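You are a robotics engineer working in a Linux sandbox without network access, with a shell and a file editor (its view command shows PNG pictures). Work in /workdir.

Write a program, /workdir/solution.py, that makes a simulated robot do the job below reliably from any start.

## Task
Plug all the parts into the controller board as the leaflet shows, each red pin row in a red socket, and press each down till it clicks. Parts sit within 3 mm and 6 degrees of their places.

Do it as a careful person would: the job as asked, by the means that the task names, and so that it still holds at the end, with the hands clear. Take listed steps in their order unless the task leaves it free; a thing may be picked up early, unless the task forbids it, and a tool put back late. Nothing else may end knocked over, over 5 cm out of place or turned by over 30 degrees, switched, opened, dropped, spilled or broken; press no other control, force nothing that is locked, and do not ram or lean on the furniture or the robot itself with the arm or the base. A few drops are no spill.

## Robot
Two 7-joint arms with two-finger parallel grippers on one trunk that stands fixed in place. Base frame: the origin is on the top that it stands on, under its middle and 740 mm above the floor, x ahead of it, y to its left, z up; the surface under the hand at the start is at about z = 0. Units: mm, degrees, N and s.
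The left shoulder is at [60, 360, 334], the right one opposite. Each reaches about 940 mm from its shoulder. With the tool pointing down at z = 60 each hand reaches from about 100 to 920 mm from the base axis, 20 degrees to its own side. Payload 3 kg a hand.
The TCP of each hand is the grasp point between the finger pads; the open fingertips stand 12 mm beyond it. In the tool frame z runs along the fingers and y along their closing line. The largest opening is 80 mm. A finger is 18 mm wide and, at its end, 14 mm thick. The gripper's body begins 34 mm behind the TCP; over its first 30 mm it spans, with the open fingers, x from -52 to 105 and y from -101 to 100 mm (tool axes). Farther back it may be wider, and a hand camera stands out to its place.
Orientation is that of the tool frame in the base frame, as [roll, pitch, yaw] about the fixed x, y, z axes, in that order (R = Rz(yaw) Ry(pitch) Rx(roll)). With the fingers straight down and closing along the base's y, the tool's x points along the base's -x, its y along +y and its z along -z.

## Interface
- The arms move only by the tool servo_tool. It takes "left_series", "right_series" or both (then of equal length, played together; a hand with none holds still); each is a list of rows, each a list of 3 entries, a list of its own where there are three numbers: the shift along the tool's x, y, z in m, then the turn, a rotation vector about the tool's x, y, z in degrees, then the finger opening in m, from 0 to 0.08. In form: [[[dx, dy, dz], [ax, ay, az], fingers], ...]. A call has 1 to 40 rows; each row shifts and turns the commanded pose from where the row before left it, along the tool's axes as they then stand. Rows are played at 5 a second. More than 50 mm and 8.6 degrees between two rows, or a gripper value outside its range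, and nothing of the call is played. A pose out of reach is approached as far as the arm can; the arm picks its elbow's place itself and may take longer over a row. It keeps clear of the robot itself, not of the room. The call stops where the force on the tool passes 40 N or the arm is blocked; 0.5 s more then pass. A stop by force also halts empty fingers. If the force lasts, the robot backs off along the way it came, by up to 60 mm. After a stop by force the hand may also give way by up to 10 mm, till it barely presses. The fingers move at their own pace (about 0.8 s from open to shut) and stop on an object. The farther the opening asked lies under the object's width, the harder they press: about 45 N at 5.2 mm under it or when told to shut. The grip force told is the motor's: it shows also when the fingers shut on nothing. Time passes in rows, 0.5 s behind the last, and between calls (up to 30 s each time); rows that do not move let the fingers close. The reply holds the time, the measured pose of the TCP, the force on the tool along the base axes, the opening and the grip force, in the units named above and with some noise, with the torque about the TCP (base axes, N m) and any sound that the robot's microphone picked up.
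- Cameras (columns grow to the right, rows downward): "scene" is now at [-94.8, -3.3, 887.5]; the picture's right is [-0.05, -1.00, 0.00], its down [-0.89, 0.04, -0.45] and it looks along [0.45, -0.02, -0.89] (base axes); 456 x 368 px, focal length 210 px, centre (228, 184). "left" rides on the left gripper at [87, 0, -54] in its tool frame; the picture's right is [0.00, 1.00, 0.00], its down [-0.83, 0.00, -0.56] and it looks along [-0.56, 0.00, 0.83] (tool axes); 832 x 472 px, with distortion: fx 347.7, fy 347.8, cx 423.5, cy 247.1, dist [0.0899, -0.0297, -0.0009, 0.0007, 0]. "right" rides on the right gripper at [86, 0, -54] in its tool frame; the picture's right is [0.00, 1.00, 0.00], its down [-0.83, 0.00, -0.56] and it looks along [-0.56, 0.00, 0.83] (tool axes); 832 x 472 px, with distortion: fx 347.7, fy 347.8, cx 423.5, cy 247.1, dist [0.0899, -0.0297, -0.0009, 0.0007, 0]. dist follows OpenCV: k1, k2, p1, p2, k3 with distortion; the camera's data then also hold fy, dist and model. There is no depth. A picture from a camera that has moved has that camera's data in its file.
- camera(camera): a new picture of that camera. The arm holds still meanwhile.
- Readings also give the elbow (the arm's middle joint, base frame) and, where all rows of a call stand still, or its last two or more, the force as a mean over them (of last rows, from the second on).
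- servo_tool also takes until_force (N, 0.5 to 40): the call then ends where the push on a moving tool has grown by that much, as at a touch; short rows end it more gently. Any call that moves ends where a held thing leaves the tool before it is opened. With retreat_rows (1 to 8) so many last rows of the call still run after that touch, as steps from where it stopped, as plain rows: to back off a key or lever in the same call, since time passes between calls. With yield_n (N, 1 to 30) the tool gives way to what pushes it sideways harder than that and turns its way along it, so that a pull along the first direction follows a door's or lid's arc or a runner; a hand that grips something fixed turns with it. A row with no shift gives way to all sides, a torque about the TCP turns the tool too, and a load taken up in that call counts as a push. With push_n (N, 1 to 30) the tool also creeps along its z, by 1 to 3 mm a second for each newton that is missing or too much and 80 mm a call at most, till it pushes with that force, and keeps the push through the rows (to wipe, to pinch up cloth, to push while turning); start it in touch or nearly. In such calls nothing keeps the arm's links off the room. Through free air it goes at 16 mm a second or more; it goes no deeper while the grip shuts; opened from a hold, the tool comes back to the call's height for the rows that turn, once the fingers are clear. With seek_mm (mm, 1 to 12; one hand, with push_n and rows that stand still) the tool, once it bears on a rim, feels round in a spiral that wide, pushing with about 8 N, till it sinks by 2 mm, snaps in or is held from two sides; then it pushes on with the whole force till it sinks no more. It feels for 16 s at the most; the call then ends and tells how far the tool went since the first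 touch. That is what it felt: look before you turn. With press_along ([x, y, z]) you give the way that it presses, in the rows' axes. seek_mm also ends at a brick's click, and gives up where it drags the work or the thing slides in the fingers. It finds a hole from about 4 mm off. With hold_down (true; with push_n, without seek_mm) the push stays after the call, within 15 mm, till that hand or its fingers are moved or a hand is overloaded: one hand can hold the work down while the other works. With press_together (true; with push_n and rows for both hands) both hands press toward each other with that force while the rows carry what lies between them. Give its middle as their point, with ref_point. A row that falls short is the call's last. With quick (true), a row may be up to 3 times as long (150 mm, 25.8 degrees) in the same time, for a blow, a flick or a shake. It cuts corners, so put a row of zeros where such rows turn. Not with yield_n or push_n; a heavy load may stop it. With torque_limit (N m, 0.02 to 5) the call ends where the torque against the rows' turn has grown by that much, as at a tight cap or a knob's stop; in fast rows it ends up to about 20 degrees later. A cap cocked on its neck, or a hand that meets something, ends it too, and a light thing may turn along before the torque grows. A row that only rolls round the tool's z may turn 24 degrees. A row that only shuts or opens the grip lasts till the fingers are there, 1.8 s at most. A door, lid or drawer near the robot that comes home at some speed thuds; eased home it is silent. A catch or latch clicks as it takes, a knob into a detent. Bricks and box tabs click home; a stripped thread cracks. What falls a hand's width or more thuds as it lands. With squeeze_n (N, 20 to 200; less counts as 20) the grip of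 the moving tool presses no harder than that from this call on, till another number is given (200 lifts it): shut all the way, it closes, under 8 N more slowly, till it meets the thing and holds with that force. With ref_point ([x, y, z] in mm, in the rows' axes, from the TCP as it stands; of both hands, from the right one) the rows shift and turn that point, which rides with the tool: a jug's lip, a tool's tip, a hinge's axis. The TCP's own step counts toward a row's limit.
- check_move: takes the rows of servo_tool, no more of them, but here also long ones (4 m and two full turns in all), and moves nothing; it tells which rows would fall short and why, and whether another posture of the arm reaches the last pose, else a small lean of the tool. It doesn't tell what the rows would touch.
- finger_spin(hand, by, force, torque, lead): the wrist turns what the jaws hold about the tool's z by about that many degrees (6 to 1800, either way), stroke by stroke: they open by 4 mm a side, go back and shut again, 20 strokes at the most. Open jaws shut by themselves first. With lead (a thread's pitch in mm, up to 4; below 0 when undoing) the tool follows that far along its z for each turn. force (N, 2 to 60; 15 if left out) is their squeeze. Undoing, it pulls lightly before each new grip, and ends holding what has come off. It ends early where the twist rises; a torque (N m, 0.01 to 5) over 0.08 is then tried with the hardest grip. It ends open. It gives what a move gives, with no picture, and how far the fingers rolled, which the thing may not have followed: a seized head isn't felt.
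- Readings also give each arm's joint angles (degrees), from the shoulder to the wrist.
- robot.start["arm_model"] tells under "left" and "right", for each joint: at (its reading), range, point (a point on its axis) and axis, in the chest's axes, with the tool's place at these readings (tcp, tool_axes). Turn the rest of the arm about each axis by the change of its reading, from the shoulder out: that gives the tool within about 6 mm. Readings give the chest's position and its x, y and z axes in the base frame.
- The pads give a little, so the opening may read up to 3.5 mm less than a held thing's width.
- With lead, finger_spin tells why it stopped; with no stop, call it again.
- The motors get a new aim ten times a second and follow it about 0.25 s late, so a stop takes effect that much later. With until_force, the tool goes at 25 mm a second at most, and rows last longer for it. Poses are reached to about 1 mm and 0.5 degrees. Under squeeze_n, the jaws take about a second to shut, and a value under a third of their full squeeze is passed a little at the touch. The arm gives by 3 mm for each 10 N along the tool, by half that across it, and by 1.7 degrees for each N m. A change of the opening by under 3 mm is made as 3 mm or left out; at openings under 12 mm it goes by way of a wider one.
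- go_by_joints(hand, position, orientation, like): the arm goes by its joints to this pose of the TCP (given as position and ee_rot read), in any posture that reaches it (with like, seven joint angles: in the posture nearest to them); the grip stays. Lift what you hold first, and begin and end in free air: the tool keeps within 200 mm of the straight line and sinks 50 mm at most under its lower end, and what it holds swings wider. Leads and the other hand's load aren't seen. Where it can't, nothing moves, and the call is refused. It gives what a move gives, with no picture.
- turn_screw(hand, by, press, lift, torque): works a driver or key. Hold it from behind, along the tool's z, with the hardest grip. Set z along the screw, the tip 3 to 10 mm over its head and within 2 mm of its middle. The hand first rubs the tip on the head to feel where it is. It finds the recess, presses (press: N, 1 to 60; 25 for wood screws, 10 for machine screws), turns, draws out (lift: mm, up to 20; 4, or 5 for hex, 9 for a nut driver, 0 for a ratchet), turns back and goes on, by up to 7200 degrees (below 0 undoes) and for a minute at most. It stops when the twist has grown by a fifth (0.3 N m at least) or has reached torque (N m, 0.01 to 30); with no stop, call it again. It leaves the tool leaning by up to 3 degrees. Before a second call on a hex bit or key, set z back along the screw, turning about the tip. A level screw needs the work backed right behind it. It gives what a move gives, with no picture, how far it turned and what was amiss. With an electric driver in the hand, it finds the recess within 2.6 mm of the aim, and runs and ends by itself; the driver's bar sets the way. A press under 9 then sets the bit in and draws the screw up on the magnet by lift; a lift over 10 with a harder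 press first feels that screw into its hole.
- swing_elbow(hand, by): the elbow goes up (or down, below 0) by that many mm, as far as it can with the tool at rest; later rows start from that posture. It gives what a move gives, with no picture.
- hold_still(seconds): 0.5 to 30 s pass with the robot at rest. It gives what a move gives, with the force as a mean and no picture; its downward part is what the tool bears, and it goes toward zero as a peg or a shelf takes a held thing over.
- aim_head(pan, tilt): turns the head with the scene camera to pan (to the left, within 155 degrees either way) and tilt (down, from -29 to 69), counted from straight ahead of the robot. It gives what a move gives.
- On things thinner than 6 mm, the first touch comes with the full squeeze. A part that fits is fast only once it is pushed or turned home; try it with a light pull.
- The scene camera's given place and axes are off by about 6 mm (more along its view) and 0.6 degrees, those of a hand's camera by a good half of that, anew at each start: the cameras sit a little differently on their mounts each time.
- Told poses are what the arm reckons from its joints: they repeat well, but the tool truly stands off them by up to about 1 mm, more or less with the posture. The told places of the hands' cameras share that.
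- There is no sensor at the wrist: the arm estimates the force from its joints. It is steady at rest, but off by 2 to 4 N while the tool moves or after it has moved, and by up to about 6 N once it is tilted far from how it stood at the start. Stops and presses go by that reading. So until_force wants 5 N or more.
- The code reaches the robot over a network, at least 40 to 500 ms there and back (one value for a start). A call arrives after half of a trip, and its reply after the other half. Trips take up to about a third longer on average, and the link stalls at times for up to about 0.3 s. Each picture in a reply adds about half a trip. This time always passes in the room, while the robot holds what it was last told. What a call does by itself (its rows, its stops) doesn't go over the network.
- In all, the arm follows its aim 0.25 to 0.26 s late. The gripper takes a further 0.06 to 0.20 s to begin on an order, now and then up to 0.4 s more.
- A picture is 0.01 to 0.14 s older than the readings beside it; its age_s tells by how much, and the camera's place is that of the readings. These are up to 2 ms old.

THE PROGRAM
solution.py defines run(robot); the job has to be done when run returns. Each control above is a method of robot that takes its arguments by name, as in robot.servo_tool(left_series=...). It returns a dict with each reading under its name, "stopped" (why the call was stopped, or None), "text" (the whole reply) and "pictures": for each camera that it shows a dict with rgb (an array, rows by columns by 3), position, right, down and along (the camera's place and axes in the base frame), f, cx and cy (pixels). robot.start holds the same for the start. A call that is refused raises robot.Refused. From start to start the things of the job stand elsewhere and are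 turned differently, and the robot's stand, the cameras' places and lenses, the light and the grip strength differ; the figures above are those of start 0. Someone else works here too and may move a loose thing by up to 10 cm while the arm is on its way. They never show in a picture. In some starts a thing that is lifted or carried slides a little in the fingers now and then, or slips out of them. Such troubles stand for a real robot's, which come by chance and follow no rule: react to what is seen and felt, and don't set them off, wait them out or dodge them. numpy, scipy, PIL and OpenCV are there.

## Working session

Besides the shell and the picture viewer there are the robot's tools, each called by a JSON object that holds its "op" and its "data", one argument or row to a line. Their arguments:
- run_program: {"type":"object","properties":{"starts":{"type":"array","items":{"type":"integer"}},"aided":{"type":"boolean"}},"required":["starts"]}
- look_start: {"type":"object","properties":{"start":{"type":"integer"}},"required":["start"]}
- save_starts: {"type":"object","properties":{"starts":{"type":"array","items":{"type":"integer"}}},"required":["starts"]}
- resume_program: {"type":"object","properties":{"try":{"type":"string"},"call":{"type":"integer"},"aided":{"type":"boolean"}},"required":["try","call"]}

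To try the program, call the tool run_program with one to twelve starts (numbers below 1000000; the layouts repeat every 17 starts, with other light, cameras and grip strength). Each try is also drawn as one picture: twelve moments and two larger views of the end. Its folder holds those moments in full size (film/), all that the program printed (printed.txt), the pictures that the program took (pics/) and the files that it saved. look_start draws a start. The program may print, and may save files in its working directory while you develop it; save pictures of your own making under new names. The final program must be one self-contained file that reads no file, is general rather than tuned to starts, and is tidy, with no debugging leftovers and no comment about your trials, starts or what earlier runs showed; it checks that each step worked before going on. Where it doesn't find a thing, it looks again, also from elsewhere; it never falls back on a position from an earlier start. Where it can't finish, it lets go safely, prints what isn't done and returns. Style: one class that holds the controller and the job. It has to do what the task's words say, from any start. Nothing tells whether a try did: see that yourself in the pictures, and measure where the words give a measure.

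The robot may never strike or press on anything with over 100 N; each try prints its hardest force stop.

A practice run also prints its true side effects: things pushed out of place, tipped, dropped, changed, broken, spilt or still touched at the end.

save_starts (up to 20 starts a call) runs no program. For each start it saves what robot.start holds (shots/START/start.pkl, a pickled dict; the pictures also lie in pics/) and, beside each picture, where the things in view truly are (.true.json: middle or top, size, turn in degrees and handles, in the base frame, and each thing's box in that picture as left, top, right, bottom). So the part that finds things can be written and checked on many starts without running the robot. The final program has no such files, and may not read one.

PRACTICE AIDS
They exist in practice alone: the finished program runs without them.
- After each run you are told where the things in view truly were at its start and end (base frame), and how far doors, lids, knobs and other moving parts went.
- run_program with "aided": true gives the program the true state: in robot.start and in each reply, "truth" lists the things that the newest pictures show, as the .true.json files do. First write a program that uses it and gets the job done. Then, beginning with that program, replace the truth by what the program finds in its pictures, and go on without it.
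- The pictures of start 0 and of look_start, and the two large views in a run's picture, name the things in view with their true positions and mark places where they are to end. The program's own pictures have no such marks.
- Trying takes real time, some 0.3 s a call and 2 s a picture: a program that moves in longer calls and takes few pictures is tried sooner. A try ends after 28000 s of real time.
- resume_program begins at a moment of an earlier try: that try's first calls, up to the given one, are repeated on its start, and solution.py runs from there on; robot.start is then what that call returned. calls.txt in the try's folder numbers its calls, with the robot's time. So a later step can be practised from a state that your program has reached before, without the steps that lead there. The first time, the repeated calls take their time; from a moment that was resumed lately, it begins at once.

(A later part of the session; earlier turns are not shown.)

```bash
cd /workdir && cat src/a_head.py src/b_geom.py src/c_colours.py
```

```text
"""Plugs the parts of a controller kit into its board, in the order of the leaflet.

The hand cameras find the board and the parts by drawing box models of them into the pictures.
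Each part is picked up as it lies, passed to the other hand if it has to be turned, lined up with
its socket by sight and pressed down until it clicks. Lengths are in mm and angles in degrees.
"""
import re
from functools import cache

import cv2
import numpy as np
from scipy.ndimage import gaussian_filter
from scipy.optimize import least_squares
from scipy.sparse.csgraph import dijkstra
from scipy.spatial import ConvexHull
from scipy.spatial.transform import Rotation


class Record:
    """A bundle of named values."""

    def __init__(self, **values):
        vars(self).update(values)


class Setback(Exception):
    """A step did not work out."""


def need(condition, trouble):
    if not condition:
        raise Setback(trouble)
# ---------------------------------------------------------------------------------------------
# Geometry. Poses are 4 x 4 matrices in mm. A box is a 5 x 3 array: its axes, middle, half sizes.
# ---------------------------------------------------------------------------------------------
UP = np.array([0, 0, 1.0])


def unit(v):
    return v / np.maximum(np.linalg.norm(v, axis=-1, keepdims=True), 1e-9)


def turn(axis, degrees):
    """Rotation matrices about 'x', 'y', 'z' or a vector, for any array of angles."""
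    axis = np.eye(3)["xyz".index(axis)] if isinstance(axis, str) else unit(np.asarray(axis, float))
    a = np.radians(degrees)[..., None, None]
    k = np.cross(np.eye(3), axis)
    return np.eye(3) + np.sin(a) * k + (1 - np.cos(a)) * (k @ k)


def pose(rot=np.eye(3), at=(0, 0, 0)):
    rot, at = np.asarray(rot, float), np.asarray(at, float)
    out = np.zeros(np.broadcast_shapes(rot.shape[:-2], at.shape[:-1]) + (4, 4))
    out[..., :3, :3], out[..., :3, 3], out[..., 3, 3] = rot, at, 1
    return out


def shift(x=0.0, y=0.0, z=0.0):
    return pose(at=np.stack(np.broadcast_arrays(x, y, z), -1))


def inverse(T):
    return np.linalg.inv(T)


def carry(T, points):
    return np.asarray(points, float) @ np.swapaxes(T[..., :3, :3], -1, -2) + (
        T[:3, 3] if T.ndim == 2 else T[..., None, :3, 3])


def twist(six):
    """The pose made of a shift and a rotation vector (radians)."""
    six = np.asarray(six, float)
    return pose(Rotation.from_rotvec(six[..., 3:]).as_matrix(), six[..., :3])


def untwist(T):
    return np.concatenate([T[..., :3, 3], Rotation.from_matrix(T[..., :3, :3]).as_rotvec()], -1)


def upright(T):
    """The upright pose nearest to T."""
    return pose(turn("z", np.degrees(np.arctan2(T[1, 0], T[0, 0]))), T[:3, 3])


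def apart(A, B):
    """Distance (mm) and angle (degrees) between poses."""
    trace = (A[..., :3, :3] * B[..., :3, :3]).sum((-1, -2))
    return (np.linalg.norm(A[..., :3, 3] - B[..., :3, 3], axis=-1),
            np.degrees(np.arccos(np.clip((trace - 1) / 2, -1, 1))))


def angle(a, b):
    return np.degrees(np.arccos(np.clip((unit(a) * unit(b)).sum(-1), -1, 1)))


def angle_about(axis, a, b):
    return np.degrees(np.arctan2((np.cross(a, b) * axis).sum(-1), (a * b).sum(-1)))


def grid(*axes):
    return np.stack(np.meshgrid(*axes, indexing="ij"), -1).reshape(-1, len(axes)).astype(float)


def sphere_points(n):
    z = 1 - (2 * np.arange(n) + 1) / n
    a = np.arange(n) * np.pi * (3 - 5 ** 0.5)
    return np.stack([np.sqrt(1 - z * z) * np.cos(a), np.sqrt(1 - z * z) * np.sin(a), z], -1)


def facing(directions):
    """Rotations whose z axes are the given directions."""
    z = unit(directions)
    x = unit(np.cross(np.where(np.abs(z[..., 1:2]) < 0.9, [0, 1.0, 0], [1.0, 0, 0]), z))
    return np.stack([x, np.cross(z, x), z], -1)


def box(middle, size, rot=np.eye(3)):
    return np.vstack([rot.T, middle, np.divide(size, 2)])


def placed(T, boxes):
    """Boxes (n, 5, 3) carried by poses (..., 4, 4)."""
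    out = boxes[..., :4, :] @ np.swapaxes(T[..., None, :3, :3], -1, -2)
    out[..., 3, :] += T[..., None, :3, 3]
    return np.concatenate([out, np.broadcast_to(boxes[..., 4:, :], out.shape[:-2] + (1, 3))], -2)


def corners(boxes):
    signs = grid((-1, 1), (-1, 1), (-1, 1))
    return boxes[..., 3:4, :] + (signs * boxes[..., 4:, :]) @ boxes[..., :3, :]


def point_gaps(points, boxes):
    """Signed distance from points (..., p, 3) to boxes (..., n, 5, 3): (..., p, n)."""
    offset = points[..., None, :, :] - boxes[..., 3:4, :]
    d = np.abs(offset @ np.swapaxes(boxes[..., :3, :], -1, -2)) - boxes[..., 4:, :]
    return np.swapaxes(np.linalg.norm(np.maximum(d, 0), axis=-1) + np.minimum(d.max(-1), 0), -1, -2)


def box_gaps(A, B, far=30.0):
    """For each box of A (..., m, 5, 3) its gap to the nearest of B (..., n, 5, 3), up to `far`."""
    near = point_gaps(A[..., 3, :], B) - np.linalg.norm(A[..., 4, :], axis=-1)[..., None] < far
    out = np.full(near.shape, far)
    a = np.broadcast_to(A[..., :, None, :, :], near.shape + (5, 3))[near]
    b = np.broadcast_to(B[..., None, :, :, :], near.shape + (5, 3))[near]
    R = a[:, :3] @ np.swapaxes(b[:, :3], 1, 2)
    t, ha, hb, S = np.einsum("nij,nj->ni", a[:, :3], b[:, 3] - a[:, 3]), a[:, 4], b[:, 4], np.abs(R)
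    gap = np.maximum((np.abs(t) - ha - np.einsum("nij,nj->ni", S, hb)).max(1),
                     (np.abs(np.einsum("nij,ni->nj", R, t)) - hb - np.einsum("nij,ni->nj", S, ha)).max(1))
    close = gap < far
    R, t, ha, hb, S = R[close], t[close, :, None], ha[close, :, None], hb[close, None], S[close]
    i, j = [1, 2, 0], [2, 0, 1]
    edge = (np.abs(t[:, j] * R[:, i] - t[:, i] * R[:, j]) - ha[:, i] * S[:, j] - ha[:, j] * S[:, i]
            - hb[:, :, i] * S[:, :, j] - hb[:, :, j] * S[:, :, i])
    edge = np.where(S < 0.999, edge / np.sqrt(np.maximum(1 - R * R, 1e-6)), -np.inf)
    gap[close] = np.maximum(gap[close], edge.max((1, 2), initial=-np.inf))
    out[near] = np.minimum(gap, far)
    return out.min(-1, initial=far)


def first_hit(origins, rays, boxes):
    """How far along each ray (..., 3) the first box lies, in lengths of the ray, and which it is."""
    o = np.einsum("nij,...nj->...ni", boxes[:, :3], origins[..., None, :] - boxes[:, 3])
    d = np.einsum("nij,...j->...ni", boxes[:, :3], rays) + 1e-9
    t1, t2 = (-boxes[:, 4] - o) / d, (boxes[:, 4] - o) / d
    enter, leave = np.minimum(t1, t2).max(-1), np.maximum(t1, t2).min(-1)
    t = np.where((enter < leave) & (leave > 0), enter, np.inf)
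    return t.min(-1), t.argmin(-1)


# ---------------------------------------------------------------------------------------------
# The arms and hands
# ---------------------------------------------------------------------------------------------
DOWN = np.diag([-1.0, 1.0, -1.0])
LOOKING_DOWN = np.array([[0, 1.0, 0], [1, 0, 0], [0, 0, -1]])
TIP = 12.0
PALM = np.array([box((0, 0, -52), (42, 208, 36)), box((0, 0, -90), (52, 208, 42)),
                 box((-40, 0, -60), (24, 32, 36)), box((90, 0, -63), (28, 26, 26), turn("y", -34)),
                 box((52, 0, -81), (62, 10, 12), turn("y", -22)), box((0, 55, -133), (50, 76, 40))])
FINGER = np.array([box((0, 7, 3.3), (18, 14, 17.4)), box((0, 16, -13), (20, 8, 22), turn("x", 28)),
                   box((0, 19, -28), (22, 15, 13))])
PAD_COVERS = np.array([box((0, 17.5, -14), (21, 14, 20), turn("x", 28)), box((0, 0, 2), (17, 5, 13))])


def hand_boxes(opening):
    """The two pads, the four finger shanks and the hand's body, in the tool frame."""
    side = shift(y=np.asarray(opening, float) / 2)
    one, other = placed(side, FINGER), placed(pose(turn("z", 180)) @ side, FINGER)
    palm = np.broadcast_to(PALM, one.shape[:-3] + PALM.shape)
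    return np.concatenate([one[..., :1, :, :], other[..., :1, :, :], one[..., 1:, :, :],
                           other[..., 1:, :, :], palm], -3)


def read_arm(start, hand):
    """Link lengths and joint senses of an arm whose joints turn about z, y, z, y, z, y, z."""
    model = start["arm_model"][hand]
    p, axis, tool_z = np.array(model["point"]), np.array(model["axis"]), np.array(model["tool_axes"][2])
    along = np.array([axis[0, 2], 1, axis[2] @ (p[2] - p[1]), 1, axis[4] @ (p[4] - p[3]), 1, axis[6] @ tool_z])
    reach = np.array(model["tcp"]) - p[4]
    return Record(shoulder=p[0] + start["chest position"], sense=np.sign(along), range=np.array(model["range"]),
                  upper=np.linalg.norm(p[2] - p[1]), offset=np.linalg.norm(p[3] - p[2]),
                  fore=abs(axis[4] @ (p[4] - p[3])), wrist=np.linalg.norm(np.cross(reach, tool_z)),
                  tool=reach @ tool_z)


def arm_shape(arm, q):
    """For joint angles (n, 7): the tool's poses and the middles of the balls of ARM_RADII."""
    R, frames = np.eye(3), []
    for axis, a in zip("zyzyzyz", (q * arm.sense).T):
        R = R @ turn(axis, a)
        frames.append(R)
    elbow = arm.shoulder + frames[2] @ [arm.offset, 0, arm.upper]
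    wrist = elbow + frames[3] @ [-arm.offset, 0, arm.fore]
    neck = wrist + frames[5] @ [-arm.wrist, 0, 0]
    balls = ([arm.shoulder + frames[0] @ [0, y, 0] for y in (-65, 65)]
             + [arm.shoulder + frames[2] @ [0, 0, z] for z in (130, 220)]
             + [elbow + frames[3] @ [0, y, 0] for y in (-50, 50)]
             + [wrist + frames[4] @ p for p in ([0, 0, -270], [0, 0, -190], [0, 55, -100], [0, -55, -100],
                                                [0, 75, 0], [0, -75, 0], [0, 0, 0])]
             + [neck + R @ [0, 0, z] for z in (-20, 30, 70)])
    return pose(R, neck + R[..., 2] * arm.tool), np.stack(balls, -2)


ARM_RADII = np.array([65, 65, 65, 65, 62, 62, 62, 60, 45, 45, 55, 55, 60, 52, 50, 50.0])


def solve_arm(arm, tools, steps=72):
    """All postures that reach the tool poses (n, 4, 4): joint angles and the index of the pose."""
    swing = np.arange(steps)[:, None] * 2 * np.pi / steps
    x, y, z7, at = (np.repeat(tools[:, None, :3, k], steps, 1) for k in range(4))
    out = np.cos(swing) * x + np.sin(swing) * y
    reach = at - arm.tool * z7 - arm.wrist * out - arm.shoulder
    bend = np.radians(np.arange(arm.range[3, 1], 30, -1.0))
    ahead = arm.fore + arm.upper * np.cos(bend) + arm.offset * np.sin(bend)
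    aside = arm.offset * (np.cos(bend) - 1) - arm.upper * np.sin(bend)
    spans, span = np.hypot(ahead, aside), np.linalg.norm(reach, axis=-1)
    bend, ahead, aside = (np.interp(span, spans, v)[..., None] for v in (bend, ahead, aside))
    m, n = (reach * out).sum(-1, keepdims=True), (reach * z7).sum(-1, keepdims=True)
    ok = (ahead < np.hypot(m, n))[..., 0] & (span > spans[0]) & (span < spans[-1])
    index = np.nonzero(ok)[0]
    y, z7, out, reach, bend, ahead, aside, m, n = (v[ok] for v in (y, z7, out, reach, bend, ahead, aside, m, n))
    left, found = np.array([0, 1.0, 0]), []
    for side in (1, -1):
        lean = np.arctan2(n, m) + side * np.arccos(ahead / np.hypot(m, n))
        z5 = np.cos(lean) * out + np.sin(lean) * z7
        x5 = (reach - ahead * z5) / aside
        z3 = np.cos(bend) * z5 - np.sin(bend) * x5
        for flip in (1, -1):
            axes = [left, UP, flip * unit(np.cross(UP, z3)), z3, np.cross(z5, x5), z5, np.cross(out, z7), z7, y]
            found.append(np.stack([angle_about(axes[k + 1], axes[k], axes[k + 2]) for k in range(7)], -1))
    middle = arm.range.mean(1)
    q = (np.vstack(found) * arm.sense - middle + 180) % 360 - 180 + middle
    ok = ((q > arm.range[:, 0] + 3) & (q < arm.range[:, 1] - 3)).all(1)
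    return q[ok], np.tile(index, 4)[ok]


def follow(arm, q, tool):
    """The posture in which the arm ends when its tool is led in a straight line to a pose."""
    start = arm_shape(arm, q[None])[0][0]
    way = untwist(inverse(start) @ tool)
    steps = int(max(np.linalg.norm(way[:3]) / 15, np.linalg.norm(way[3:]) / 0.08)) + 1
    scale, path = np.array([1, 1, 1, 300, 300, 300]), []
    for share in np.minimum(np.arange(1, steps + 3) / steps, 1):
        T = arm_shape(arm, q + np.vstack([np.zeros(7), 0.1 * np.eye(7)]))[0]
        errors = untwist(inverse(T[0]) @ np.concatenate([T[1:], (start @ twist(way * share))[None]])) * scale
        J = errors[:7].T / 0.1
        q = q + J.T @ np.linalg.solve(J @ J.T + 0.01 * np.eye(6), errors[7])
        q = np.clip(q, arm.range[:, 0] + 1, arm.range[:, 1] - 1)
        path.append(q)
    miss = apart(arm_shape(arm, q[None])[0][0], tool)
    return np.array(path) if miss[0] < 1 and miss[1] < 0.5 else None


def awkwardness(arm, q):
    """What a posture costs, in seconds of travel that are worth spending to avoid it."""
    room = np.minimum(q - arm.range[:, 0], arm.range[:, 1] - q)
    margin = np.array([25, 25, 25, 14, 25, 22, 20])
    return (6 * (np.maximum(0, 1 - room / margin) ** 2).sum(-1) + (q[..., 2] / 55) ** 2
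            + (q[..., 0] / 85) ** 4 + (q[..., 4] / 130) ** 2 + (np.maximum(0, 55 - q[..., 3]) / 15) ** 2)


# ---------------------------------------------------------------------------------------------
# Colours, and the things of the job as sets of coloured boxes
# ---------------------------------------------------------------------------------------------
# Red, green and blue in even light; gloss; spread of the shading and of the tint; share of side faces
COLOURS = dict(
    table=(190, 169, 134, 0.06, 0.08, 0.007, 0.05), mat=(92, 129, 168, 0.06, 0.08, 0.007, 0.07),
    foam=(207, 162, 171, 0.07, 0.08, 0.007, 0.07), pcb=(27, 104, 61, 0.26, 0.12, 0.024, 0.12),
    ply=(178, 165, 125, 0.17, 0.1, 0.01, 0.15), green=(75, 169, 100, 0.26, 0.15, 0.022, 0.33),
    red=(196, 47, 35, 0.29, 0.12, 0.065, 0.5), blue=(54, 124, 230, 0.28, 0.12, 0.018, 0.33),
    navy=(59, 96, 171, 0.34, 0.13, 0.018, 0.4), purple=(118, 82, 162, 0.29, 0.12, 0.025, 0.4),
    yellow=(222, 189, 53, 0.29, 0.14, 0.016, 0.2), gold=(172, 130, 73, 0.38, 0.15, 0.07, 0.35),
    black=(54, 55, 55, 0.19, 0.2, 0.042, 0.25), slate=(121, 125, 129, 0.26, 0.13, 0.013, 0.4),
    metal=(172, 179, 185, 0.42, 0.24, 0.016, 0.25), white=(238, 236, 233, 0.25, 0.13, 0.01, 0.55),
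    mauve=(90, 76, 87, 0.06, 0.2, 0.045, 0))
COLOUR = {name: k for k, name in enumerate([*COLOURS, "any", "foreign"])}
ANY = COLOUR["any"]
FLANKS = np.array([COLOUR[dict(mat="slate", foam="mauve").get(name, name)] for name in COLOUR])
PAINTS = np.array(list(COLOURS.values()), np.float32)[:, :3] / 255
TONE_BINS = (90, 72, 28)
TONE_STEP = np.array([0.03, 0.03, 0.15], np.float32)


def tone_bins(rgb):
    """Each pixel's cell in a table over two measures of tint and one of brightness."""
    grey = np.maximum(rgb.mean(-1, keepdims=True), 0)
    tint = rgb @ np.array([[0.7071, 0.4082], [-0.7071, 0.4082], [0, -0.8165]], np.float32) / (grey + 0.04)
    cells = (np.concatenate([tint + 1.2, np.log(grey + 0.02) + 3.6], -1) / TONE_STEP).astype(int)
    return np.ravel_multi_index(np.moveaxis(cells, -1, 0), TONE_BINS, mode="clip")


@cache
def likeness_table():
    """How likely each colour is to show each tone: with glare, in shade, or tinted by the ground."""
    random, count, rows = np.random.default_rng(0), 200000, []
    for paint, (*_, gloss, shading, stray, sides) in zip(PAINTS, COLOURS.values()):
        side, ground = random.random((count, 1)) < sides, PAINTS[random.integers(0, 4, count)]
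        tint = (ground / ground.mean(1, keepdims=True)) ** (side * random.random((count, 1)) * (len(rows) > 2))
        light = np.exp(shading * random.laplace(size=(count, 1)) - side * random.random((count, 1))
                       + stray * random.laplace(size=(count, 3)))
        rgb = (paint ** 2.2 + gloss ** 2.2 * random.exponential(size=(count, 1)) ** 1.5) ** (1 / 2.2) * light * tint
        counts = np.bincount(tone_bins(rgb), minlength=np.prod(TONE_BINS)).reshape(TONE_BINS)
        rows.append(gaussian_filter(counts / (count * TONE_STEP.prod()), 0.5 + 8 * stray).ravel())
    return np.log(np.array(rows + [np.max(rows, 0) / 2, np.ones_like(rows[0])]) + 0.005).astype(np.float32)


def row(count, pitch=2.54):
    return (np.arange(count) - (count - 1) / 2) * pitch


def shaped(boxes, colour=ANY, group=None):
    points = corners(boxes).reshape(-1, 3)
    palette, tint = np.unique(np.broadcast_to(colour, len(boxes)), return_inverse=True)
    return Record(boxes=boxes, colour=palette[tint], palette=palette, tint=tint, glimpses={},
                  group=np.arange(len(boxes)) if group is None else group,
                  middle=(points.min(0) + points.max(0)) / 2, size=np.ptp(points, axis=0))


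def shape_of(*pieces):
    """Each piece: colour, (length, width) or a diameter, the x's and y's of its copies, bottom, top."""
    boxes, colour, group = [], [], []
    for k, (name, size, xs, ys, bottom, top) in enumerate(pieces):
        turns = np.arange(0, 180, 22.5 if size > 10 else 45) if np.isscalar(size) else [0]
        if np.isscalar(size):
            size = size * np.array([np.cos(np.pi / 2 / len(turns)), np.sin(np.pi / 2 / len(turns))])
        for x, y, a in grid(np.atleast_1d(xs), np.atleast_1d(ys), turns):
            boxes.append(box((x, y, (bottom + top) / 2), (*size, top - bottom), turn("z", a)))
            colour.append(COLOUR[name])
            group.append(k)
    return shaped(np.array(boxes), np.array(colour), np.array(group))


def blocks(*pieces):
    return shape_of(*[("any", *piece) for piece in pieces]).boxes


def joined(*shapes):
    """One shape made of (pose, shape) pairs."""
    first = np.cumsum([0] + [shape.group.max() + 1 for _, shape in shapes])
    return shaped(np.vstack([placed(T, shape.boxes) for T, shape in shapes]),
                  np.concatenate([shape.colour for _, shape in shapes]),
                  np.concatenate([shape.group + k for (_, shape), k in zip(shapes, first)]))


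def swollen(boxes, mm):
    return boxes + np.array([0, 0, 0, 0, mm])[:, None]


def pin_rows(count, red, black, pieces):
    """The pieces of a red and a black row with their middles at the given places, as pieces(...) makes them."""
    out = []
    for colour, (x, y) in (("red", red), ("black", black)):
        if red[1] == black[1]:
            out += pieces(colour, lambda across, more: (across, count * 2.54 + more), x, y, x, y + row(count))
        else:
            out += pieces(colour, lambda across, more: (count * 2.54 + more, across), x, y, x + row(count), y)
    return out


def header(colour, size, x, y, xs, ys):
    stripe = [("red", size(2.9, 0), x, y, 3.6, 4.35)] * (colour == "red")
    return [(colour, size(2.54, 0), x, y, 0, 2.6), ("gold", (0.8, 0.8), xs, ys, -5.8, 4.7), *stripe]


def socket_strip(colour, size, x, y, xs, ys):
    return [(colour, size(5.4, 2.8), x, y, PCB, SEAT), ("black", (2, 2), xs, ys, SEAT - 1, SEAT + 0.02)]


def socket_block(colour, inner, size, slot, xs, ys):
    return [(colour, size, xs, ys, PCB, SEAT - 0.1), (inner, slot, xs, ys, SEAT - 1, SEAT - 0.08)]


def finger_pads(opening):
    return shape_of(*[piece for side in (-1, 1) for piece in (
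        ("black", (18.2, 8.35), -0.2, side * (opening / 2 + 4.9), -5.45, 9.0),
        ("metal", (18.1, 5.1), -0.2, side * (opening / 2 + 11.65), -5.45, 9.3))])


def part_kind(name, symmetry, body, pins, *pieces):
    """A kind of part, about the middle of the face that comes to lie on its socket; pins point down."""
    return Record(name=name, shape=shape_of(*pieces), hull=blocks(*body, *pins), solid=len(blocks(*body)),
                  pins=-min([piece[3] for piece in pins], default=0.0), rests=None, faces=None,
                  twins=pose(turn("z", np.arange(0, 360, 360 / symmetry))))


def fuse_kind(colour):
    return part_kind(colour + " fuse", 2, [((4.4, 18.4), 0, 0, 0, 10.2), ((5.5, 19), 0, 0, 10.2, 12.4)],
                     [((0.8, 14.4), 0, 0, -6.5, 0)], (colour, (3.7, 18.2), 0, 0, 0, 10.2),
                     (colour, (5.1, 18.8), 0, 0, 10.2, 12.4), ("metal", (0.7, 5), 0, row(2, 9.2), -6.5, 0))


def plug_kind(name, poles):
    return part_kind(name, 2, [((5 * poles, 13), 0, 0, 0, 13.3)], [((5 * poles - 2, 5.8), 0, 0, -7, 0)],
                     ("green", (5 * poles - 0.1, 12.7), 0, 0, 0, 12.7), ("green", (5 * poles - 2, 5.6), 0, 0, -7, 0),
                     ("black", (3, 12.8), row(poles, 5), 0, 2.8, 6.8), ("metal", 3.6, row(poles, 5), 0, 12, 13.5))


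DRIVER = part_kind(
    "stepper driver", 1, [((15.3, 20.4), 0, 0, 0, 4.3), ((9.2, 12), 0, 0, 4.3, 16.2)],
    [((0.8, 18.6), row(2, 12.7), 0, -6, 0)],
    ("purple", (15.1, 20.4), 0, 0, 2.6, 4.2), *pin_rows(8, (-6.35, 0), (6.35, 0), header),
    ("metal", (9.4, 12), 0, 0, 4.7, 7.4), ("metal", (1.4, 12), row(4, 2.67), 0, 7.4, 16.2))
CARD = part_kind(
    "card reader", 1, [((26, 24), 0, 0, 2.5, 4.2), ((25.4, 20.4), 0, 0, 0, 2.5), ((16, 16), 0, 0, 4.2, 6.5)],
    [((0.8, 18.6), row(2, 22.86), 0, -6, 0)],
    ("yellow", (26, 23.9), 0, 0, 2.6, 4.2), *pin_rows(8, (-11.43, 0), (11.43, 0), header),
    ("metal", (15.9, 16), 0, 0, 4.2, 6.5), ("black", (11, 7), 0, -8, 4.5, 6.2))
PROCESSOR = part_kind(
    "processor", 1, [((44, 18), 0, 0, 2.5, 4.2), ((38.2, 17.8), 0, 0, 0, 2.5), ((41, 11), 1.4, 0, 4.2, 7.5)],
    [((36.4, 0.8), 0, row(2, 15.24), -6, 0)],
    ("navy", (44.1, 17.9), 0, 0, 2.6, 4.2), *pin_rows(15, (0, 7.62), (0, -7.62), header),
    ("metal", (18, 11), -10, 0, 4.2, 7.3), ("black", (6.4, 6.4), 4.9, 0, 4.2, 5.1),
    ("metal", (9, 7.8), 17.3, 0, 4.2, 7.5))
DISPLAY = part_kind(
    "display", 1, [((80, 36), 0, 0, 2.5, 4.2), ((66.4, 26), 0, 0, 4.2, 11.6)],
    [((2.6, 20.4), row(2, 74), 0, 0, 2.5), ((0.8, 18.6), row(2, 74), 0, -6, 0)],
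    ("pcb", (79.9, 36), 0, 0, 2.6, 4.2), *pin_rows(8, (-37, 0), (37, 0), header),
    ("black", (66.3, 25.8), 0, 0, 4.2, 11.55), ("blue", (58.8, 16.2), 0, 0, 10.6, 11.6))
RELAY = part_kind(
    "relay", 2, [((26, 26), 0, 0, 0, 25)], [((0.8, 17.2), row(2, 16), 0, -7, 0)],
    ("slate", (25.6, 25.6), 0, 0, 0, 25.1), ("metal", (0.8, 5.2), row(2, 16), row(2, 11.8), -7.2, 0),
    ("metal", (17.2, 2.6), 0, 0, 24, 25.12))
RED_FUSE, BLUE_FUSE = fuse_kind("red"), fuse_kind("blue")
SHORT_PLUG, LONG_PLUG = plug_kind("short terminal plug", 3), plug_kind("long terminal plug", 6)
KNOB = part_kind("knob", 90, [((19.4, 19.4), 0, 0, 0, 16)], [],
                 ("white", 19.4, 0, 0, 0, 16.1), ("black", 6.5, 0, 0, -0.02, 1))
KINDS = (DISPLAY, RELAY, CARD, PROCESSOR, LONG_PLUG, SHORT_PLUG, DRIVER, KNOB, RED_FUSE, BLUE_FUSE)

# Heights over the table, and the places on the board in the order of the leaflet's steps
MAT, FOAM, PCB, SEAT, SHAFT = 10.0, 19.0, 23.6, 32.0, 43.4
STEPS = [*[(DRIVER, x, 44) for x in (-80, -45, -10, 25)], (CARD, -14, 5), (PROCESSOR, -68, 5), (DISPLAY, -50, -39),
         (RELAY, 76, 44), (BLUE_FUSE, 50, 5), (RED_FUSE, 22, 5), (SHORT_PLUG, 84, 5), (SHORT_PLUG, 84, -42),
         (LONG_PLUG, 48, -42), (KNOB, 10, -42)]
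BOARD = shape_of(
    ("ply", (220, 148), 0, 0, MAT, 16.2), ("pcb", (204, 132), 0, 0, PCB - 1.6, PCB),
    *[piece for x, y, half in [*[(x, y, 6.35) for _, x, y in STEPS[:4]], (-14, 5, 11.43), (-50, -39, 37)]
      for piece in pin_rows(8, (x - half, y), (x + half, y), socket_strip)],
    *pin_rows(15, (-68, 12.62), (-68, -2.62), socket_strip),
    *socket_block("black", "black", (6.9, 22.8), (3.5, 19.8), 76 + row(2, 16), 44),
    *socket_block("red", "black", (7.5, 20.8), (2.8, 16.5), 22, 5),
    *socket_block("blue", "black", (7.5, 20.8), (2.8, 16.5), 50, 5),
    *socket_block("green", "pcb", (19.4, 12.2), (14.8, 7.6), 84, (5, -42)),
    *socket_block("green", "pcb", (34.6, 12.2), (30, 7.6), 48, -42),
    ("metal", (11.7, 11.7), 10, -42, PCB, 31.6), ("metal", 5.9, 10, -42, 31.6, SHAFT))
BOARD_HULL = np.vstack([blocks(((204, 132), 0, 0, MAT, PCB)), BOARD.boxes[BOARD.boxes[:, 4, 2] > 3]])
TRAY = shape_of(("mat", (610, 250), 0, 0, 0, MAT), ("foam", (137, 220), row(2, 445), 0, MAT, FOAM),
                ("metal", (132, 5), 0, row(2, 157), MAT, 16), ("metal", (5, 90), row(2, 229), 0, MAT, 16))
TABLE = shape_of(("table", (4000, 4000), 0, 0, -400, 0))
LEAFLET = joined((pose(turn("x", -27)), shape_of(("white", (420, 4), 0, 2, 0, 297))))
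LEAFLET_FOOT = joined((pose(turn("x", -27)), shape_of(("foreign", (420, 1), 0, 0.5, 0, 40))),
                      (np.eye(4), shape_of(("table", (470, 22), 0, -11, -1, 0),
                                           ("table", (25, 18), row(2, 445), 9, -1, 0))))
NOTHING = shape_of(("any", (1, 1), 0, 0, -2001, -2000))
UNKNOWN_ROOM = blocks(((4000, 4000), 0, 0, -400, 290))
FENCES = blocks(((3000, 100), 0, 550, 0, 1200), ((100, 3000), -840, 0, 0, 1200))
```

```bash
cd /workdir && cat src/d_vision.py
```

```text
# ---------------------------------------------------------------------------------------------
# Seeing: a shape is drawn as a camera would see it and moved until drawing and picture agree
# ---------------------------------------------------------------------------------------------
def told_pose(picture):
    u, _, v = np.linalg.svd(np.array([picture["right"], picture["down"], picture["along"]]).T)
    return pose(u @ v, picture["position"])


def read_lens(picture):
    """A camera's matrix, its distortion and the ray of each of its pixels."""
    height, width = picture["rgb"].shape[:2]
    K = np.array([[picture["f"], 0, picture["cx"]], [0, picture.get("fy", picture["f"]), picture["cy"]], [0, 0, 1]])
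    dist = np.array(picture.get("dist", np.zeros(5)), float)
    flat = cv2.undistortPointsIter(grid(range(height), range(width))[:, None, ::-1].copy(), K, dist, None, None,
                                   (cv2.TERM_CRITERIA_COUNT, 20, 0)).reshape(height, width, 2)
    return Record(K=K, dist=dist, size=np.array([width, height]), light=np.zeros(3, np.float32),
                  rays=np.dstack([flat, np.ones((height, width))]).astype(np.float32))


def project(view, points):
    """Pixels (..., 2) of points in the base frame."""
    local = (points - view.pose[:3, 3].astype(points.dtype)) @ view.pose[:3, :3].astype(points.dtype)
    depth = np.maximum(local[..., 2], 1)
    x, y = local[..., 0] / depth, local[..., 1] / depth
    (k1, k2, p1, p2, k3), K = view.lens.dist.tolist(), view.lens.K.tolist()
    r = np.minimum(x * x + y * y, 2.2)
    radial = 1 + r * (k1 + r * (k2 + r * k3))
    return np.stack([(x * radial + 2 * p1 * x * y + p2 * (r + 2 * x * x)) * K[0][0] + K[0][2],
                     (y * radial + p1 * (r + 2 * y * y) + 2 * p2 * x * y) * K[1][1] + K[1][2]], -1)


def blur(image, sigma):
    return cv2.GaussianBlur(image, (0, 0), sigma, borderType=cv2.BORDER_REPLICATE) if sigma else image


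def spread(image, weight, sigma):
    """The image's local mean over the weighted pixels."""
    return (blur(image * weight[..., None], sigma) + 1e-4 * image) / (blur(weight, sigma) + 1e-4)[..., None]


def patch_of(view, low, high, scale, around, fine):
    """A piece of a picture, with `fine` rays to a pixel's side and the known things `around` drawn into it."""
    j, i = np.meshgrid(*(np.arange(n * fine, dtype=np.float32) for n in high - low))
    slant = lambda k: ((k % fine + 0.5) / fine - 0.5) / fine
    u, v = (j + 0.5) / fine - 0.5 + slant(i), (i + 0.5) / fine - 0.5 - slant(j)
    rays = cv2.remap(view.lens.rays, u + int(low[0]), v + int(low[1]), cv2.INTER_LINEAR,
                     borderMode=cv2.BORDER_REPLICATE)
    window = np.s_[low[1]:high[1], low[0]:high[0]]
    patch = Record(view=view, low=low, fine=fine, window=window, image=view.image[window], rays=rays,
                   scale=scale, tones=None, layers={})
    around = joined((np.eye(4), around), (np.eye(4), view.robot))
    patch.hidden, face = draw(patch, around.boxes)
    colours = np.where(face >= 0, around.colour[face // 3], ANY)
    patch.expected = np.where(face % 3 == 2, colours, FLANKS[colours])
    return patch


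def whole_picture(view, around):
    return patch_of(view, np.zeros(2, int), view.lens.size, view.lens.K[0, 0] / view.pose[2, 3], around, 1)


def cut(view, points, border, around, fine=2):
    """The piece of a picture that shows some points and a border (mm) round them, or None."""
    points = points.reshape(-1, 3)
    pixels = project(view, points)
    scale = view.lens.K[0, 0] / max((points.mean(0) - view.pose[:3, 3]) @ view.pose[:3, 2], 50)
    border = 4 + border * scale
    low = np.maximum(pixels.min(0) - border, 0).astype(int)
    high = np.minimum(pixels.max(0) + border + 1, view.lens.size).astype(int)
    return None if (high - low < 8).any() else patch_of(view, low, high, scale, around, fine)


def cuts(views, points, border, around, fine=2):
    return [patch for patch in (cut(view, points, border, around, fine) for view in views) if patch]


def draw(patch, boxes):
    """The depth along each ray and the face that it meets: 3 x the box's index + the axis, or -1."""
    view, shape = patch.view, patch.rays.shape[:2]
    depth, face = np.full(shape, np.inf, np.float32), np.full(shape, -1, np.int32)
    points = corners(boxes)
    ahead = (points - view.pose[:3, 3]) @ view.pose[:3, 2]
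    pixels = (project(view, points) - patch.low + 0.5) * patch.fine
    pad = 2 + 0.03 * np.ptp(pixels, axis=1).max(-1, keepdims=True) + 1e4 * (ahead.min(1, keepdims=True) < 5)
    low, high = (np.clip(p, 0, shape[::-1]).astype(int) for p in (pixels.min(1) - pad, pixels.max(1) + pad))
    axes = (boxes[:, :3] @ view.pose[:3, :3]).astype(np.float32)
    eye = np.einsum("nij,nj->ni", boxes[:, :3], view.pose[:3, 3] - boxes[:, 3]).astype(np.float32)
    half = boxes[:, 4].astype(np.float32)
    for k in np.nonzero((high > low).all(1) & (ahead.max(1) > 5))[0]:
        window = np.s_[low[k, 1]:high[k, 1], low[k, 0]:high[k, 0]]
        rays = patch.rays[window]
        slope = 1 / (axes[k] @ rays.reshape(-1, 3).T + np.float32(1e-9)).reshape((3,) + rays.shape[:2])
        middle, reach = -eye[k, :, None, None] * slope, half[k, :, None, None] * np.abs(slope)
        enter = middle - reach
        t = enter.max(0)
        hit = (t < (middle + reach).min(0)) & (t < depth[window]) & (t > 5)
        np.copyto(depth[window], t, where=hit)
        np.copyto(face[window], 3 * k + (enter[1] == t) + 2 * ((enter[2] == t) & (enter[1] != t)), where=hit)
    return depth, face


def paint(patch, shape, T):
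    """Draw a shape with each kind of face in the colour that the picture shows there."""
    size, fine = patch.image.shape[1::-1], patch.fine
    shrink = lambda a: cv2.resize(a.astype(np.float32), size, interpolation=cv2.INTER_AREA)
    grow = lambda a: cv2.resize(a, None, fx=fine, fy=fine, interpolation=cv2.INTER_NEAREST)
    depth, face = draw(patch, placed(T, shape.boxes))
    covered = (patch.hidden < depth - 1) & (face >= 0)
    label = np.where((face >= 0) & ~covered, shape.group[face // 3] * 3 + face % 3 + 1, 0)
    cover = shrink(label > 0)
    behind = spread(patch.image, (blur(cover, 1.0) < 0.1).astype(np.float32), 2.0)
    count, flat = np.maximum(np.bincount(label.ravel()), 1), label.ravel()
    colours, drawn = np.zeros((len(count), 3), np.float32), 0
    for _ in range(3):
        miss = grow(patch.image - drawn).reshape(-1, 3)
        colours += np.stack([np.bincount(flat, c) for c in miss.T], -1) / count[:, None]
        colours[0] = 0
        drawn = blur(shrink(colours.take(label, 0)) + behind * (1 - cover)[..., None], 0.8)
    front = shrink(cv2.erode(np.where(label > 0, depth, 1e4), np.ones((4 * fine + 1,) * 2, np.uint8)))
    foreign = np.where(patch.expected == ANY, patch.hidden, np.inf)
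    near = foreign.reshape(size[1], fine, size[0], fine).min((1, 3)) < front
    usable = (front < 2e3) & (blur(near.astype(np.float32) * (front < 2e3), 1.0) < 0.05)
    return Record(drawn=drawn, front=front, usable=usable, cover=cover, label=label, face=face, colours=colours)


def pull(patch, shape, T, smear):
    """The normal equations for a small move of the shape in its own frame."""
    view, art = patch.view, paint(patch, shape, T)
    drawn, use = blur(art.drawn, smear), art.usable
    miss = blur(patch.image, smear) - drawn
    miss -= spread(miss, use.astype(np.float32), 3 + 2 * smear)
    slope = np.stack(np.gradient(drawn, axis=(1, 0)), -1)[use]
    rays, front = view.lens.rays[patch.window][use], art.front[use][:, None]
    to_camera = inverse(view.pose) @ T
    points = carry(inverse(to_camera), rays * front)
    flow = np.stack([to_camera[k, :3] - rays[:, k:k + 1] * to_camera[2, :3] for k in (0, 1)], 1)
    flow *= view.lens.K[0, 0] / front[..., None]
    J = slope @ np.concatenate([flow, np.cross(points[:, None], flow)], -1)
    miss = miss[use]
    tolerance = 0.02 + 0.6 * np.linalg.norm(slope, axis=(1, 2))
    weight = 1 / (tolerance ** 2 + (miss ** 2).sum(1))
    weighted = (J * weight[:, None, None]).reshape(-1, 6)
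    return weighted.T @ J.reshape(-1, 6), -weighted.T @ miss.ravel()


def align(shape, patches, T, mm, degrees, axes=np.eye(3), smears=(1, 0.5, 0.5, 0, 0), expected=None):
    """Refine a shape's pose by its edges; mm and degrees tell how far off the expected pose may be."""
    expected = T if expected is None else expected
    into = axes.T @ expected[:3, :3]
    A = np.block([[into, -into @ np.cross(np.eye(3), shape.middle)], [np.zeros((3, 3)), into]])
    A = A * (5 / np.r_[np.broadcast_to(mm, 3), np.radians(np.broadcast_to(degrees, 3))])[:, None]
    for smear in smears:
        H, g = A.T @ A, -A.T @ A @ untwist(inverse(expected) @ T)
        for patch in patches:
            h, pulled = pull(patch, shape, T, smear)
            H, g = H + h, g + pulled
        step = 1.25 * np.linalg.solve(H, g)
        T = T @ twist(step / max(1, np.linalg.norm(step[:3]) / 2.5, np.linalg.norm(step[3:]) / 0.15))
    return T


def even_light(patch, expected):
    """The patch's picture with the light's tint and the shadows taken out, as told by the ground."""
    plain, lens, clipped = expected <= COLOUR["foam"], patch.view.lens, patch.image > 0.97
    paints = PAINTS[expected * plain] + 0.02
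    gain = np.log((patch.image + 0.02) / paints)
    gain += clipped * np.clip(gain[..., 1:2] + lens.light - lens.light[1] - gain, 0, 0.12)
    fits = plain & (np.ptp(gain - lens.light, axis=-1) < 0.35)
    usual = np.median(gain[fits], 0) if fits.sum() > 300 else lens.light
    if fits.sum() > 30000:
        lens.light = usual
    gain -= usual
    weight = (plain & (np.ptp(gain, axis=-1) < 0.15) & (np.abs(gain.mean(-1)) < 0.9)).astype(np.float32)
    small = cv2.resize(np.dstack([gain * weight[..., None], weight]), None, fx=0.25, fy=0.25,
                       interpolation=cv2.INTER_AREA)
    small = cv2.resize(blur(small, max(1, 1.5 * patch.scale)), expected.shape[::-1])
    light = np.exp(usual + small[..., :3] / (small[..., 3:] + 0.01))
    return np.maximum((patch.image + 0.02) / light, paints * clipped) - 0.02


def evidence(patch, colours, smear=0.0):
    """For each of the colours and each pixel, how much likelier that colour is than what should be there."""
    likeness = likeness_table()
    if patch.tones is None:
        expected = patch.expected[::patch.fine, ::patch.fine]
        reach = np.ones((2 * int(0.8 * patch.scale + 1.5) + 1,) * 2, np.uint8)
        patch.tones = tone_bins(even_light(patch, expected))
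        patch.usual = np.full(expected.shape, -2.3, np.float32)
        for k in np.unique(expected):
            usual = likeness[k].take(patch.tones)
            if k == COLOUR["foam"]:
                usual = np.maximum(usual, likeness[COLOUR["black"]].take(patch.tones) - 2)
            near = cv2.dilate((expected == k).astype(np.uint8), reach) > 0
            np.maximum(patch.usual, usual, out=patch.usual, where=near)
    key = (tuple(colours), smear)
    if key not in patch.layers:
        patch.layers[key] = np.array([blur(np.clip(likeness[k].take(patch.tones) - patch.usual, -3, 3),
                                           smear * patch.scale) for k in colours])
    return patch.layers[key]


WAYS = sphere_points(240)


def glimpse(shape, way):
    """Evenly spread points of a shape as it looks along one of WAYS: places, colours, area of each."""
    if way not in shape.glimpses:
        count, axes = 120 if shape.size.max() < 100 else 1200, facing(WAYS[way])
        flat = corners(shape.boxes).reshape(-1, 3) @ axes
        steps = np.arange(5 * count)[:, None] * [0.7548777, 0.5698403, 0] % 1
        origins = (flat.min(0) + steps * np.ptp(flat, axis=0) - [0, 0, 1]) @ axes.T
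        t, which = first_hit(origins, WAYS[way], shape.boxes)
        hit = np.nonzero(np.isfinite(t))[0]
        area = len(hit) / len(t) * np.ptp(flat, axis=0)[:2].prod() / count
        hit = np.resize(hit, count)
        shape.glimpses[way] = ((origins[hit] + t[hit, None] * WAYS[way]).astype(np.float32),
                               shape.tint[which[hit]], area)
    return shape.glimpses[way]


def glimpses(shape, view, T):
    """For each of the poses T, the points of the shape that the camera sees, their colours and area."""
    toward = np.einsum("ni,nij->nj", carry(T, shape.middle[None])[:, 0] - view.pose[:3, 3], T[:, :3, :3])
    ways, index = np.unique((toward @ WAYS.T).argmax(1), return_inverse=True)
    points, colours, area = (np.array(v)[index] for v in zip(*(glimpse(shape, way) for way in ways)))
    return carry(T.astype(np.float32), points), colours, area


def sighted(patch, points):
    """The rows and columns of points in a patch, and which of the points are in sight."""
    view, (height, width) = patch.view, patch.image.shape[:2]
    u, v = np.moveaxis(np.rint(project(view, points) - patch.low).astype(int), -1, 0)
    depth = (points - view.pose[:3, 3]) @ view.pose[:3, 2]
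    inside = (u >= 0) & (v >= 0) & (u < width) & (v < height) & (depth > 20)
    u, v = u * inside, v * inside
    return v, u, inside & (depth < patch.hidden[v * patch.fine, u * patch.fine] + 1.5)


def rate(shape, patches, T, smear):
    """A quick score for each of many poses: the evidence under the shape's points, times their area."""
    if len(T) > 1500:
        return np.concatenate([rate(shape, patches, some, smear) for some in np.array_split(T, len(T) // 1000 + 1)])
    scores = np.zeros(len(T))
    for patch in patches:
        view, layers = patch.view, evidence(patch, shape.palette, smear)
        points, colours, area = glimpses(shape, view, T)
        v, u, seen = sighted(patch, points)
        scores += (layers[colours, v, u] * seen).sum(1) * area
    return scores


def climb(shape, patches, T, mm, degrees, smears, axes=np.eye(3), tries=40):
    """Improve each of the poses by ever smaller random steps along and about the axes; the best come first."""
    random = np.random.default_rng(0)
    steps = np.r_[np.broadcast_to(mm, 3), np.radians(np.broadcast_to(degrees, 3))]
    for k, smear in enumerate(smears):
        noise = random.normal(size=(len(T), tries, 6)) * steps * 0.65 ** k * (random.random((len(T), tries, 6)) < 0.6)
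        noise[:, 0] = 0
        frame = pose(axes, carry(T, shape.middle[None]))
        trials = frame @ twist(noise.reshape(-1, 6)).reshape(len(T), tries, 4, 4) @ inverse(frame) @ T[:, None]
        scores = rate(shape, patches, trials.reshape(-1, 4, 4), smear).reshape(len(T), tries)
        order = np.argsort(-scores.max(1))
        T = trials[order, scores.argmax(1)[order]]
    return T


def distinct(kind, T, mm, degrees, count):
    """The first few of a part's poses that differ from all before them."""
    kept = []
    while len(T) and len(kept) < count:
        kept.append(T[0])
        off, turned = apart(T[:, None], T[0] @ kind.twins)
        T = T[((off > mm) | (turned > degrees)).all(1)]
    return np.array(kept)


def judge(shape, patches, T):
    """A pose's full score, the mean evidence on the shape, the share of it in sight, and the spill round it."""
    score = area = whole = spill = rim = 1e-6
    for patch in patches:
        layers, fine = evidence(patch, shape.palette), patch.fine
        depth, face = draw(patch, placed(T, shape.boxes))
        v, u = np.nonzero((face >= 0) & (depth < patch.hidden + 1))
        each = 1 / (patch.scale * fine) ** 2
        score += layers[shape.tint[face[v, u] // 3], v // fine, u // fine].sum() * each
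        area += len(v) * each
        _, colours, sizes = glimpses(shape, patch.view, T[None])
        whole += sizes[0] * colours.size
        away = cv2.distanceTransform((face[::fine, ::fine] < 0).astype(np.uint8), cv2.DIST_L2, 3)
        ring = (away > 1.5 + 0.7 * patch.scale) & (away < 1.5 + 3.5 * patch.scale)
        spill += np.maximum(layers[:, ring].max(0), 0).sum()
        rim += ring.sum()
    return Record(pose=T, score=score / len(patches), mean=score / area, seen=area / whole, spill=spill / rim)


def edge_match(shape, patches, T):
    """How much of the pictures' edges a drawing of the shape accounts for: in contrast times mm, and as a share."""
    strength = lambda image: np.linalg.norm(np.gradient(image, axis=(0, 1)), axis=(0, 3))
    before = after = 1e-6
    for patch in patches:
        art, image = paint(patch, shape, T), blur(patch.image, 1.3)
        before += strength(image)[art.usable].sum() / patch.scale
        after += strength(image - blur(art.drawn, 1.3))[art.usable].sum() / patch.scale
    return (before - after) / len(patches), 1 - after / before


TURNS = (facing(sphere_points(90))[:, None] @ turn("z", np.arange(0, 360, 20))).reshape(-1, 3, 3)
HALF_TURNS = pose(np.array([np.eye(3), turn("z", 180), turn("x", 180), turn("y", 180)]))


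def about(shape, T, moves):
    """The poses T with the shape moved about its own middle."""
    return (T[..., None, :, :] @ shift(*shape.middle) @ moves @ shift(*-shape.middle)).reshape(-1, 4, 4)


def middle_of(kind, T):
    return T[..., :3, :3] @ kind.shape.middle + T[..., :3, 3]


def rests(kind):
    """The poses in which a part can lie on a level floor at height 0, with its middle over the origin."""
    if kind.rests is None:
        weight = kind.hull[:, 4].prod(1) @ kind.hull[:, 3] / kind.hull[:, 4].prod(1).sum()
        faces, found = ConvexHull(corners(kind.hull).reshape(-1, 3)).equations, []
        for face in faces:
            foot = weight - (face[:3] @ weight + face[3]) * face[:3]
            if (faces[:, :3] @ foot + faces[:, 3]).max() < 0.02 and all(
                    angle(face[:3] @ kind.twins[:, :3, :3], -T[2, :3]).min() > 4 for T in found):
                rot = facing(-face[:3]).T
                found.append(pose(rot, np.r_[-(rot @ kind.shape.middle)[:2], -face[3]]))
        kind.rests = np.array(found)
    return kind.rests


def floor_heights(points, ground):
    """The height of the ground under points (..., 2)."""
    above = np.concatenate([points, np.full(points.shape[:-1] + (1,), 100.0)], -1)
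    return 100 - first_hit(above, -UP, ground)[0]


def grounded(kind, T, ground):
    """The pose raised or lowered a little, so that the part just rests on the ground."""
    points = corners(placed(T, kind.hull)).reshape(-1, 3)
    gaps = points[:, 2] - floor_heights(points[:, :2], ground)
    gap = gaps[gaps > -2.5].min(initial=9)
    return shift(z=-gap * (gap < 2.5)) @ T


LEVEL, FREE = ((6, 6, 1), (1.5, 1.5, 20)), (6, 20)


def refine(kind, patches, T, doubt, lead=0.0, expected=None):
    """Fit a part's edges. The lead is the evidence that its red row is on the side taken, not the other."""
    smears = np.array([1.8, 1.5, 1.2, 0.8, 0.5, 0.3, 0, 0]) * patches[0].scale
    found = judge(kind.shape, patches, align(kind.shape, patches, T, *doubt, smears=smears, expected=expected))
    if len(kind.twins) == 1:
        flipped = judge(kind.shape, patches, found.pose @ HALF_TURNS[1])
        lead += found.score - flipped.score
        found = found if lead >= 0 else flipped
    found.lead, found.level = abs(lead), doubt is LEVEL
    found.edges, found.share = edge_match(kind.shape, patches, found.pose)
    return found


def convincing(found, edges=10.5):
    return found.edges > edges and found.share > 0.2 and found.mean > found.spill - 0.4


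def alike(kind, T, before):
    """Of a part's poses that look the same, the nearest to an earlier one."""
    twins = T @ kind.twins
    return twins[apart(twins, before)[1].argmin()]


def search_level(kind, patches, spot, ground):
    """The likeliest poses of a part that lies flat near a spot, or is stuck upright into the foam."""
    shape, T = kind.shape, []
    for floor in np.unique(np.round(floor_heights(spot[:2] + grid((-9, 0, 9), (-9, 0, 9)), ground))):
        T += list(shift(z=floor) @ rests(kind)) + [shift(*-shape.middle[:2], floor)] * int(abs(floor - FOAM) < 2)
    step = shape.size.max() / 8 + 1
    moves = grid((-step, 0, step), (-step, 0, step), np.arange(0, 360, 12))
    T = (pose(turn("z", moves[:, 2]), moves * [1, 1, 0] + [*spot[:2], 0])[:, None] @ np.array(T)).reshape(-1, 4, 4)
    T = distinct(kind, T[np.argsort(-rate(shape, patches, T, 1.5))], 9, 20, 30)
    T = climb(shape, patches, T, (step, step, 0), (0, 0, 7), (1.5, 0.7, 0.7, 0.3, 0.3), tries=24)
    return [refine(kind, patches, start, LEVEL) for start in distinct(kind, T, 4, 25, 3 * min(len(kind.twins), 3))]


def search_free(kind, patches, middles):
    """The likeliest poses, however turned, of a part whose middle lies near one of the given points."""
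    shape = kind.shape
    T = (pose(TURNS, np.asarray(middles)[:, None]) @ shift(*-shape.middle)).reshape(-1, 4, 4)
    T = distinct(kind, T[np.argsort(-rate(shape, patches, T, 1.5))[:1500]], 6, 28, 24)
    T = climb(shape, patches, T, 2 + shape.size.max() / 20, 12, (1.5, 1.5, 0.7, 0.7))
    T = climb(shape, patches, about(shape, distinct(kind, T, 4, 20, 5), HALF_TURNS), 1.5, 7, (0.7, 0.7, 0.3, 0.3))
    return [refine(kind, patches, start, FREE) for start in distinct(kind, T, 3, 20, 3)]


def best_resting(kind, found, ground):
    """The best of the found poses, by the pictures and by whether the ground would carry the part so."""
    score, edges = max(one.score for one in found), max(one.edges for one in found)
    for one in found:
        gaps = box_gaps(placed(one.pose, kind.hull), ground)
        in_foam = one.pose[2, 2] > 0.98 and one.pose[2, 3] > FOAM - 2
        sunk = -gaps[:kind.solid if in_foam else None].min()
        amiss = max(0, sunk - 1.2) + max(0, gaps.min() - 1.2)
        one.worth = (0.3 * one.score / max(score, 100) + 0.7 * one.edges / max(edges, 1)
                     - 0.05 * min(amiss, 8) - 0.05 * (not one.level) + 0.05 * in_foam)
    return max(found, key=lambda one: one.worth)


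def search(kind, patches, spot, ground, guesses=()):
    """The likeliest pose of a part that lies near a spot."""
    found = search_level(kind, patches, spot, ground) + [refine(kind, patches, T, FREE) for T in guesses]
    middles = [spot, middle_of(kind, best_resting(kind, found, ground).pose) + 2 * UP]
    return best_resting(kind, found + search_free(kind, patches, middles), ground)
```

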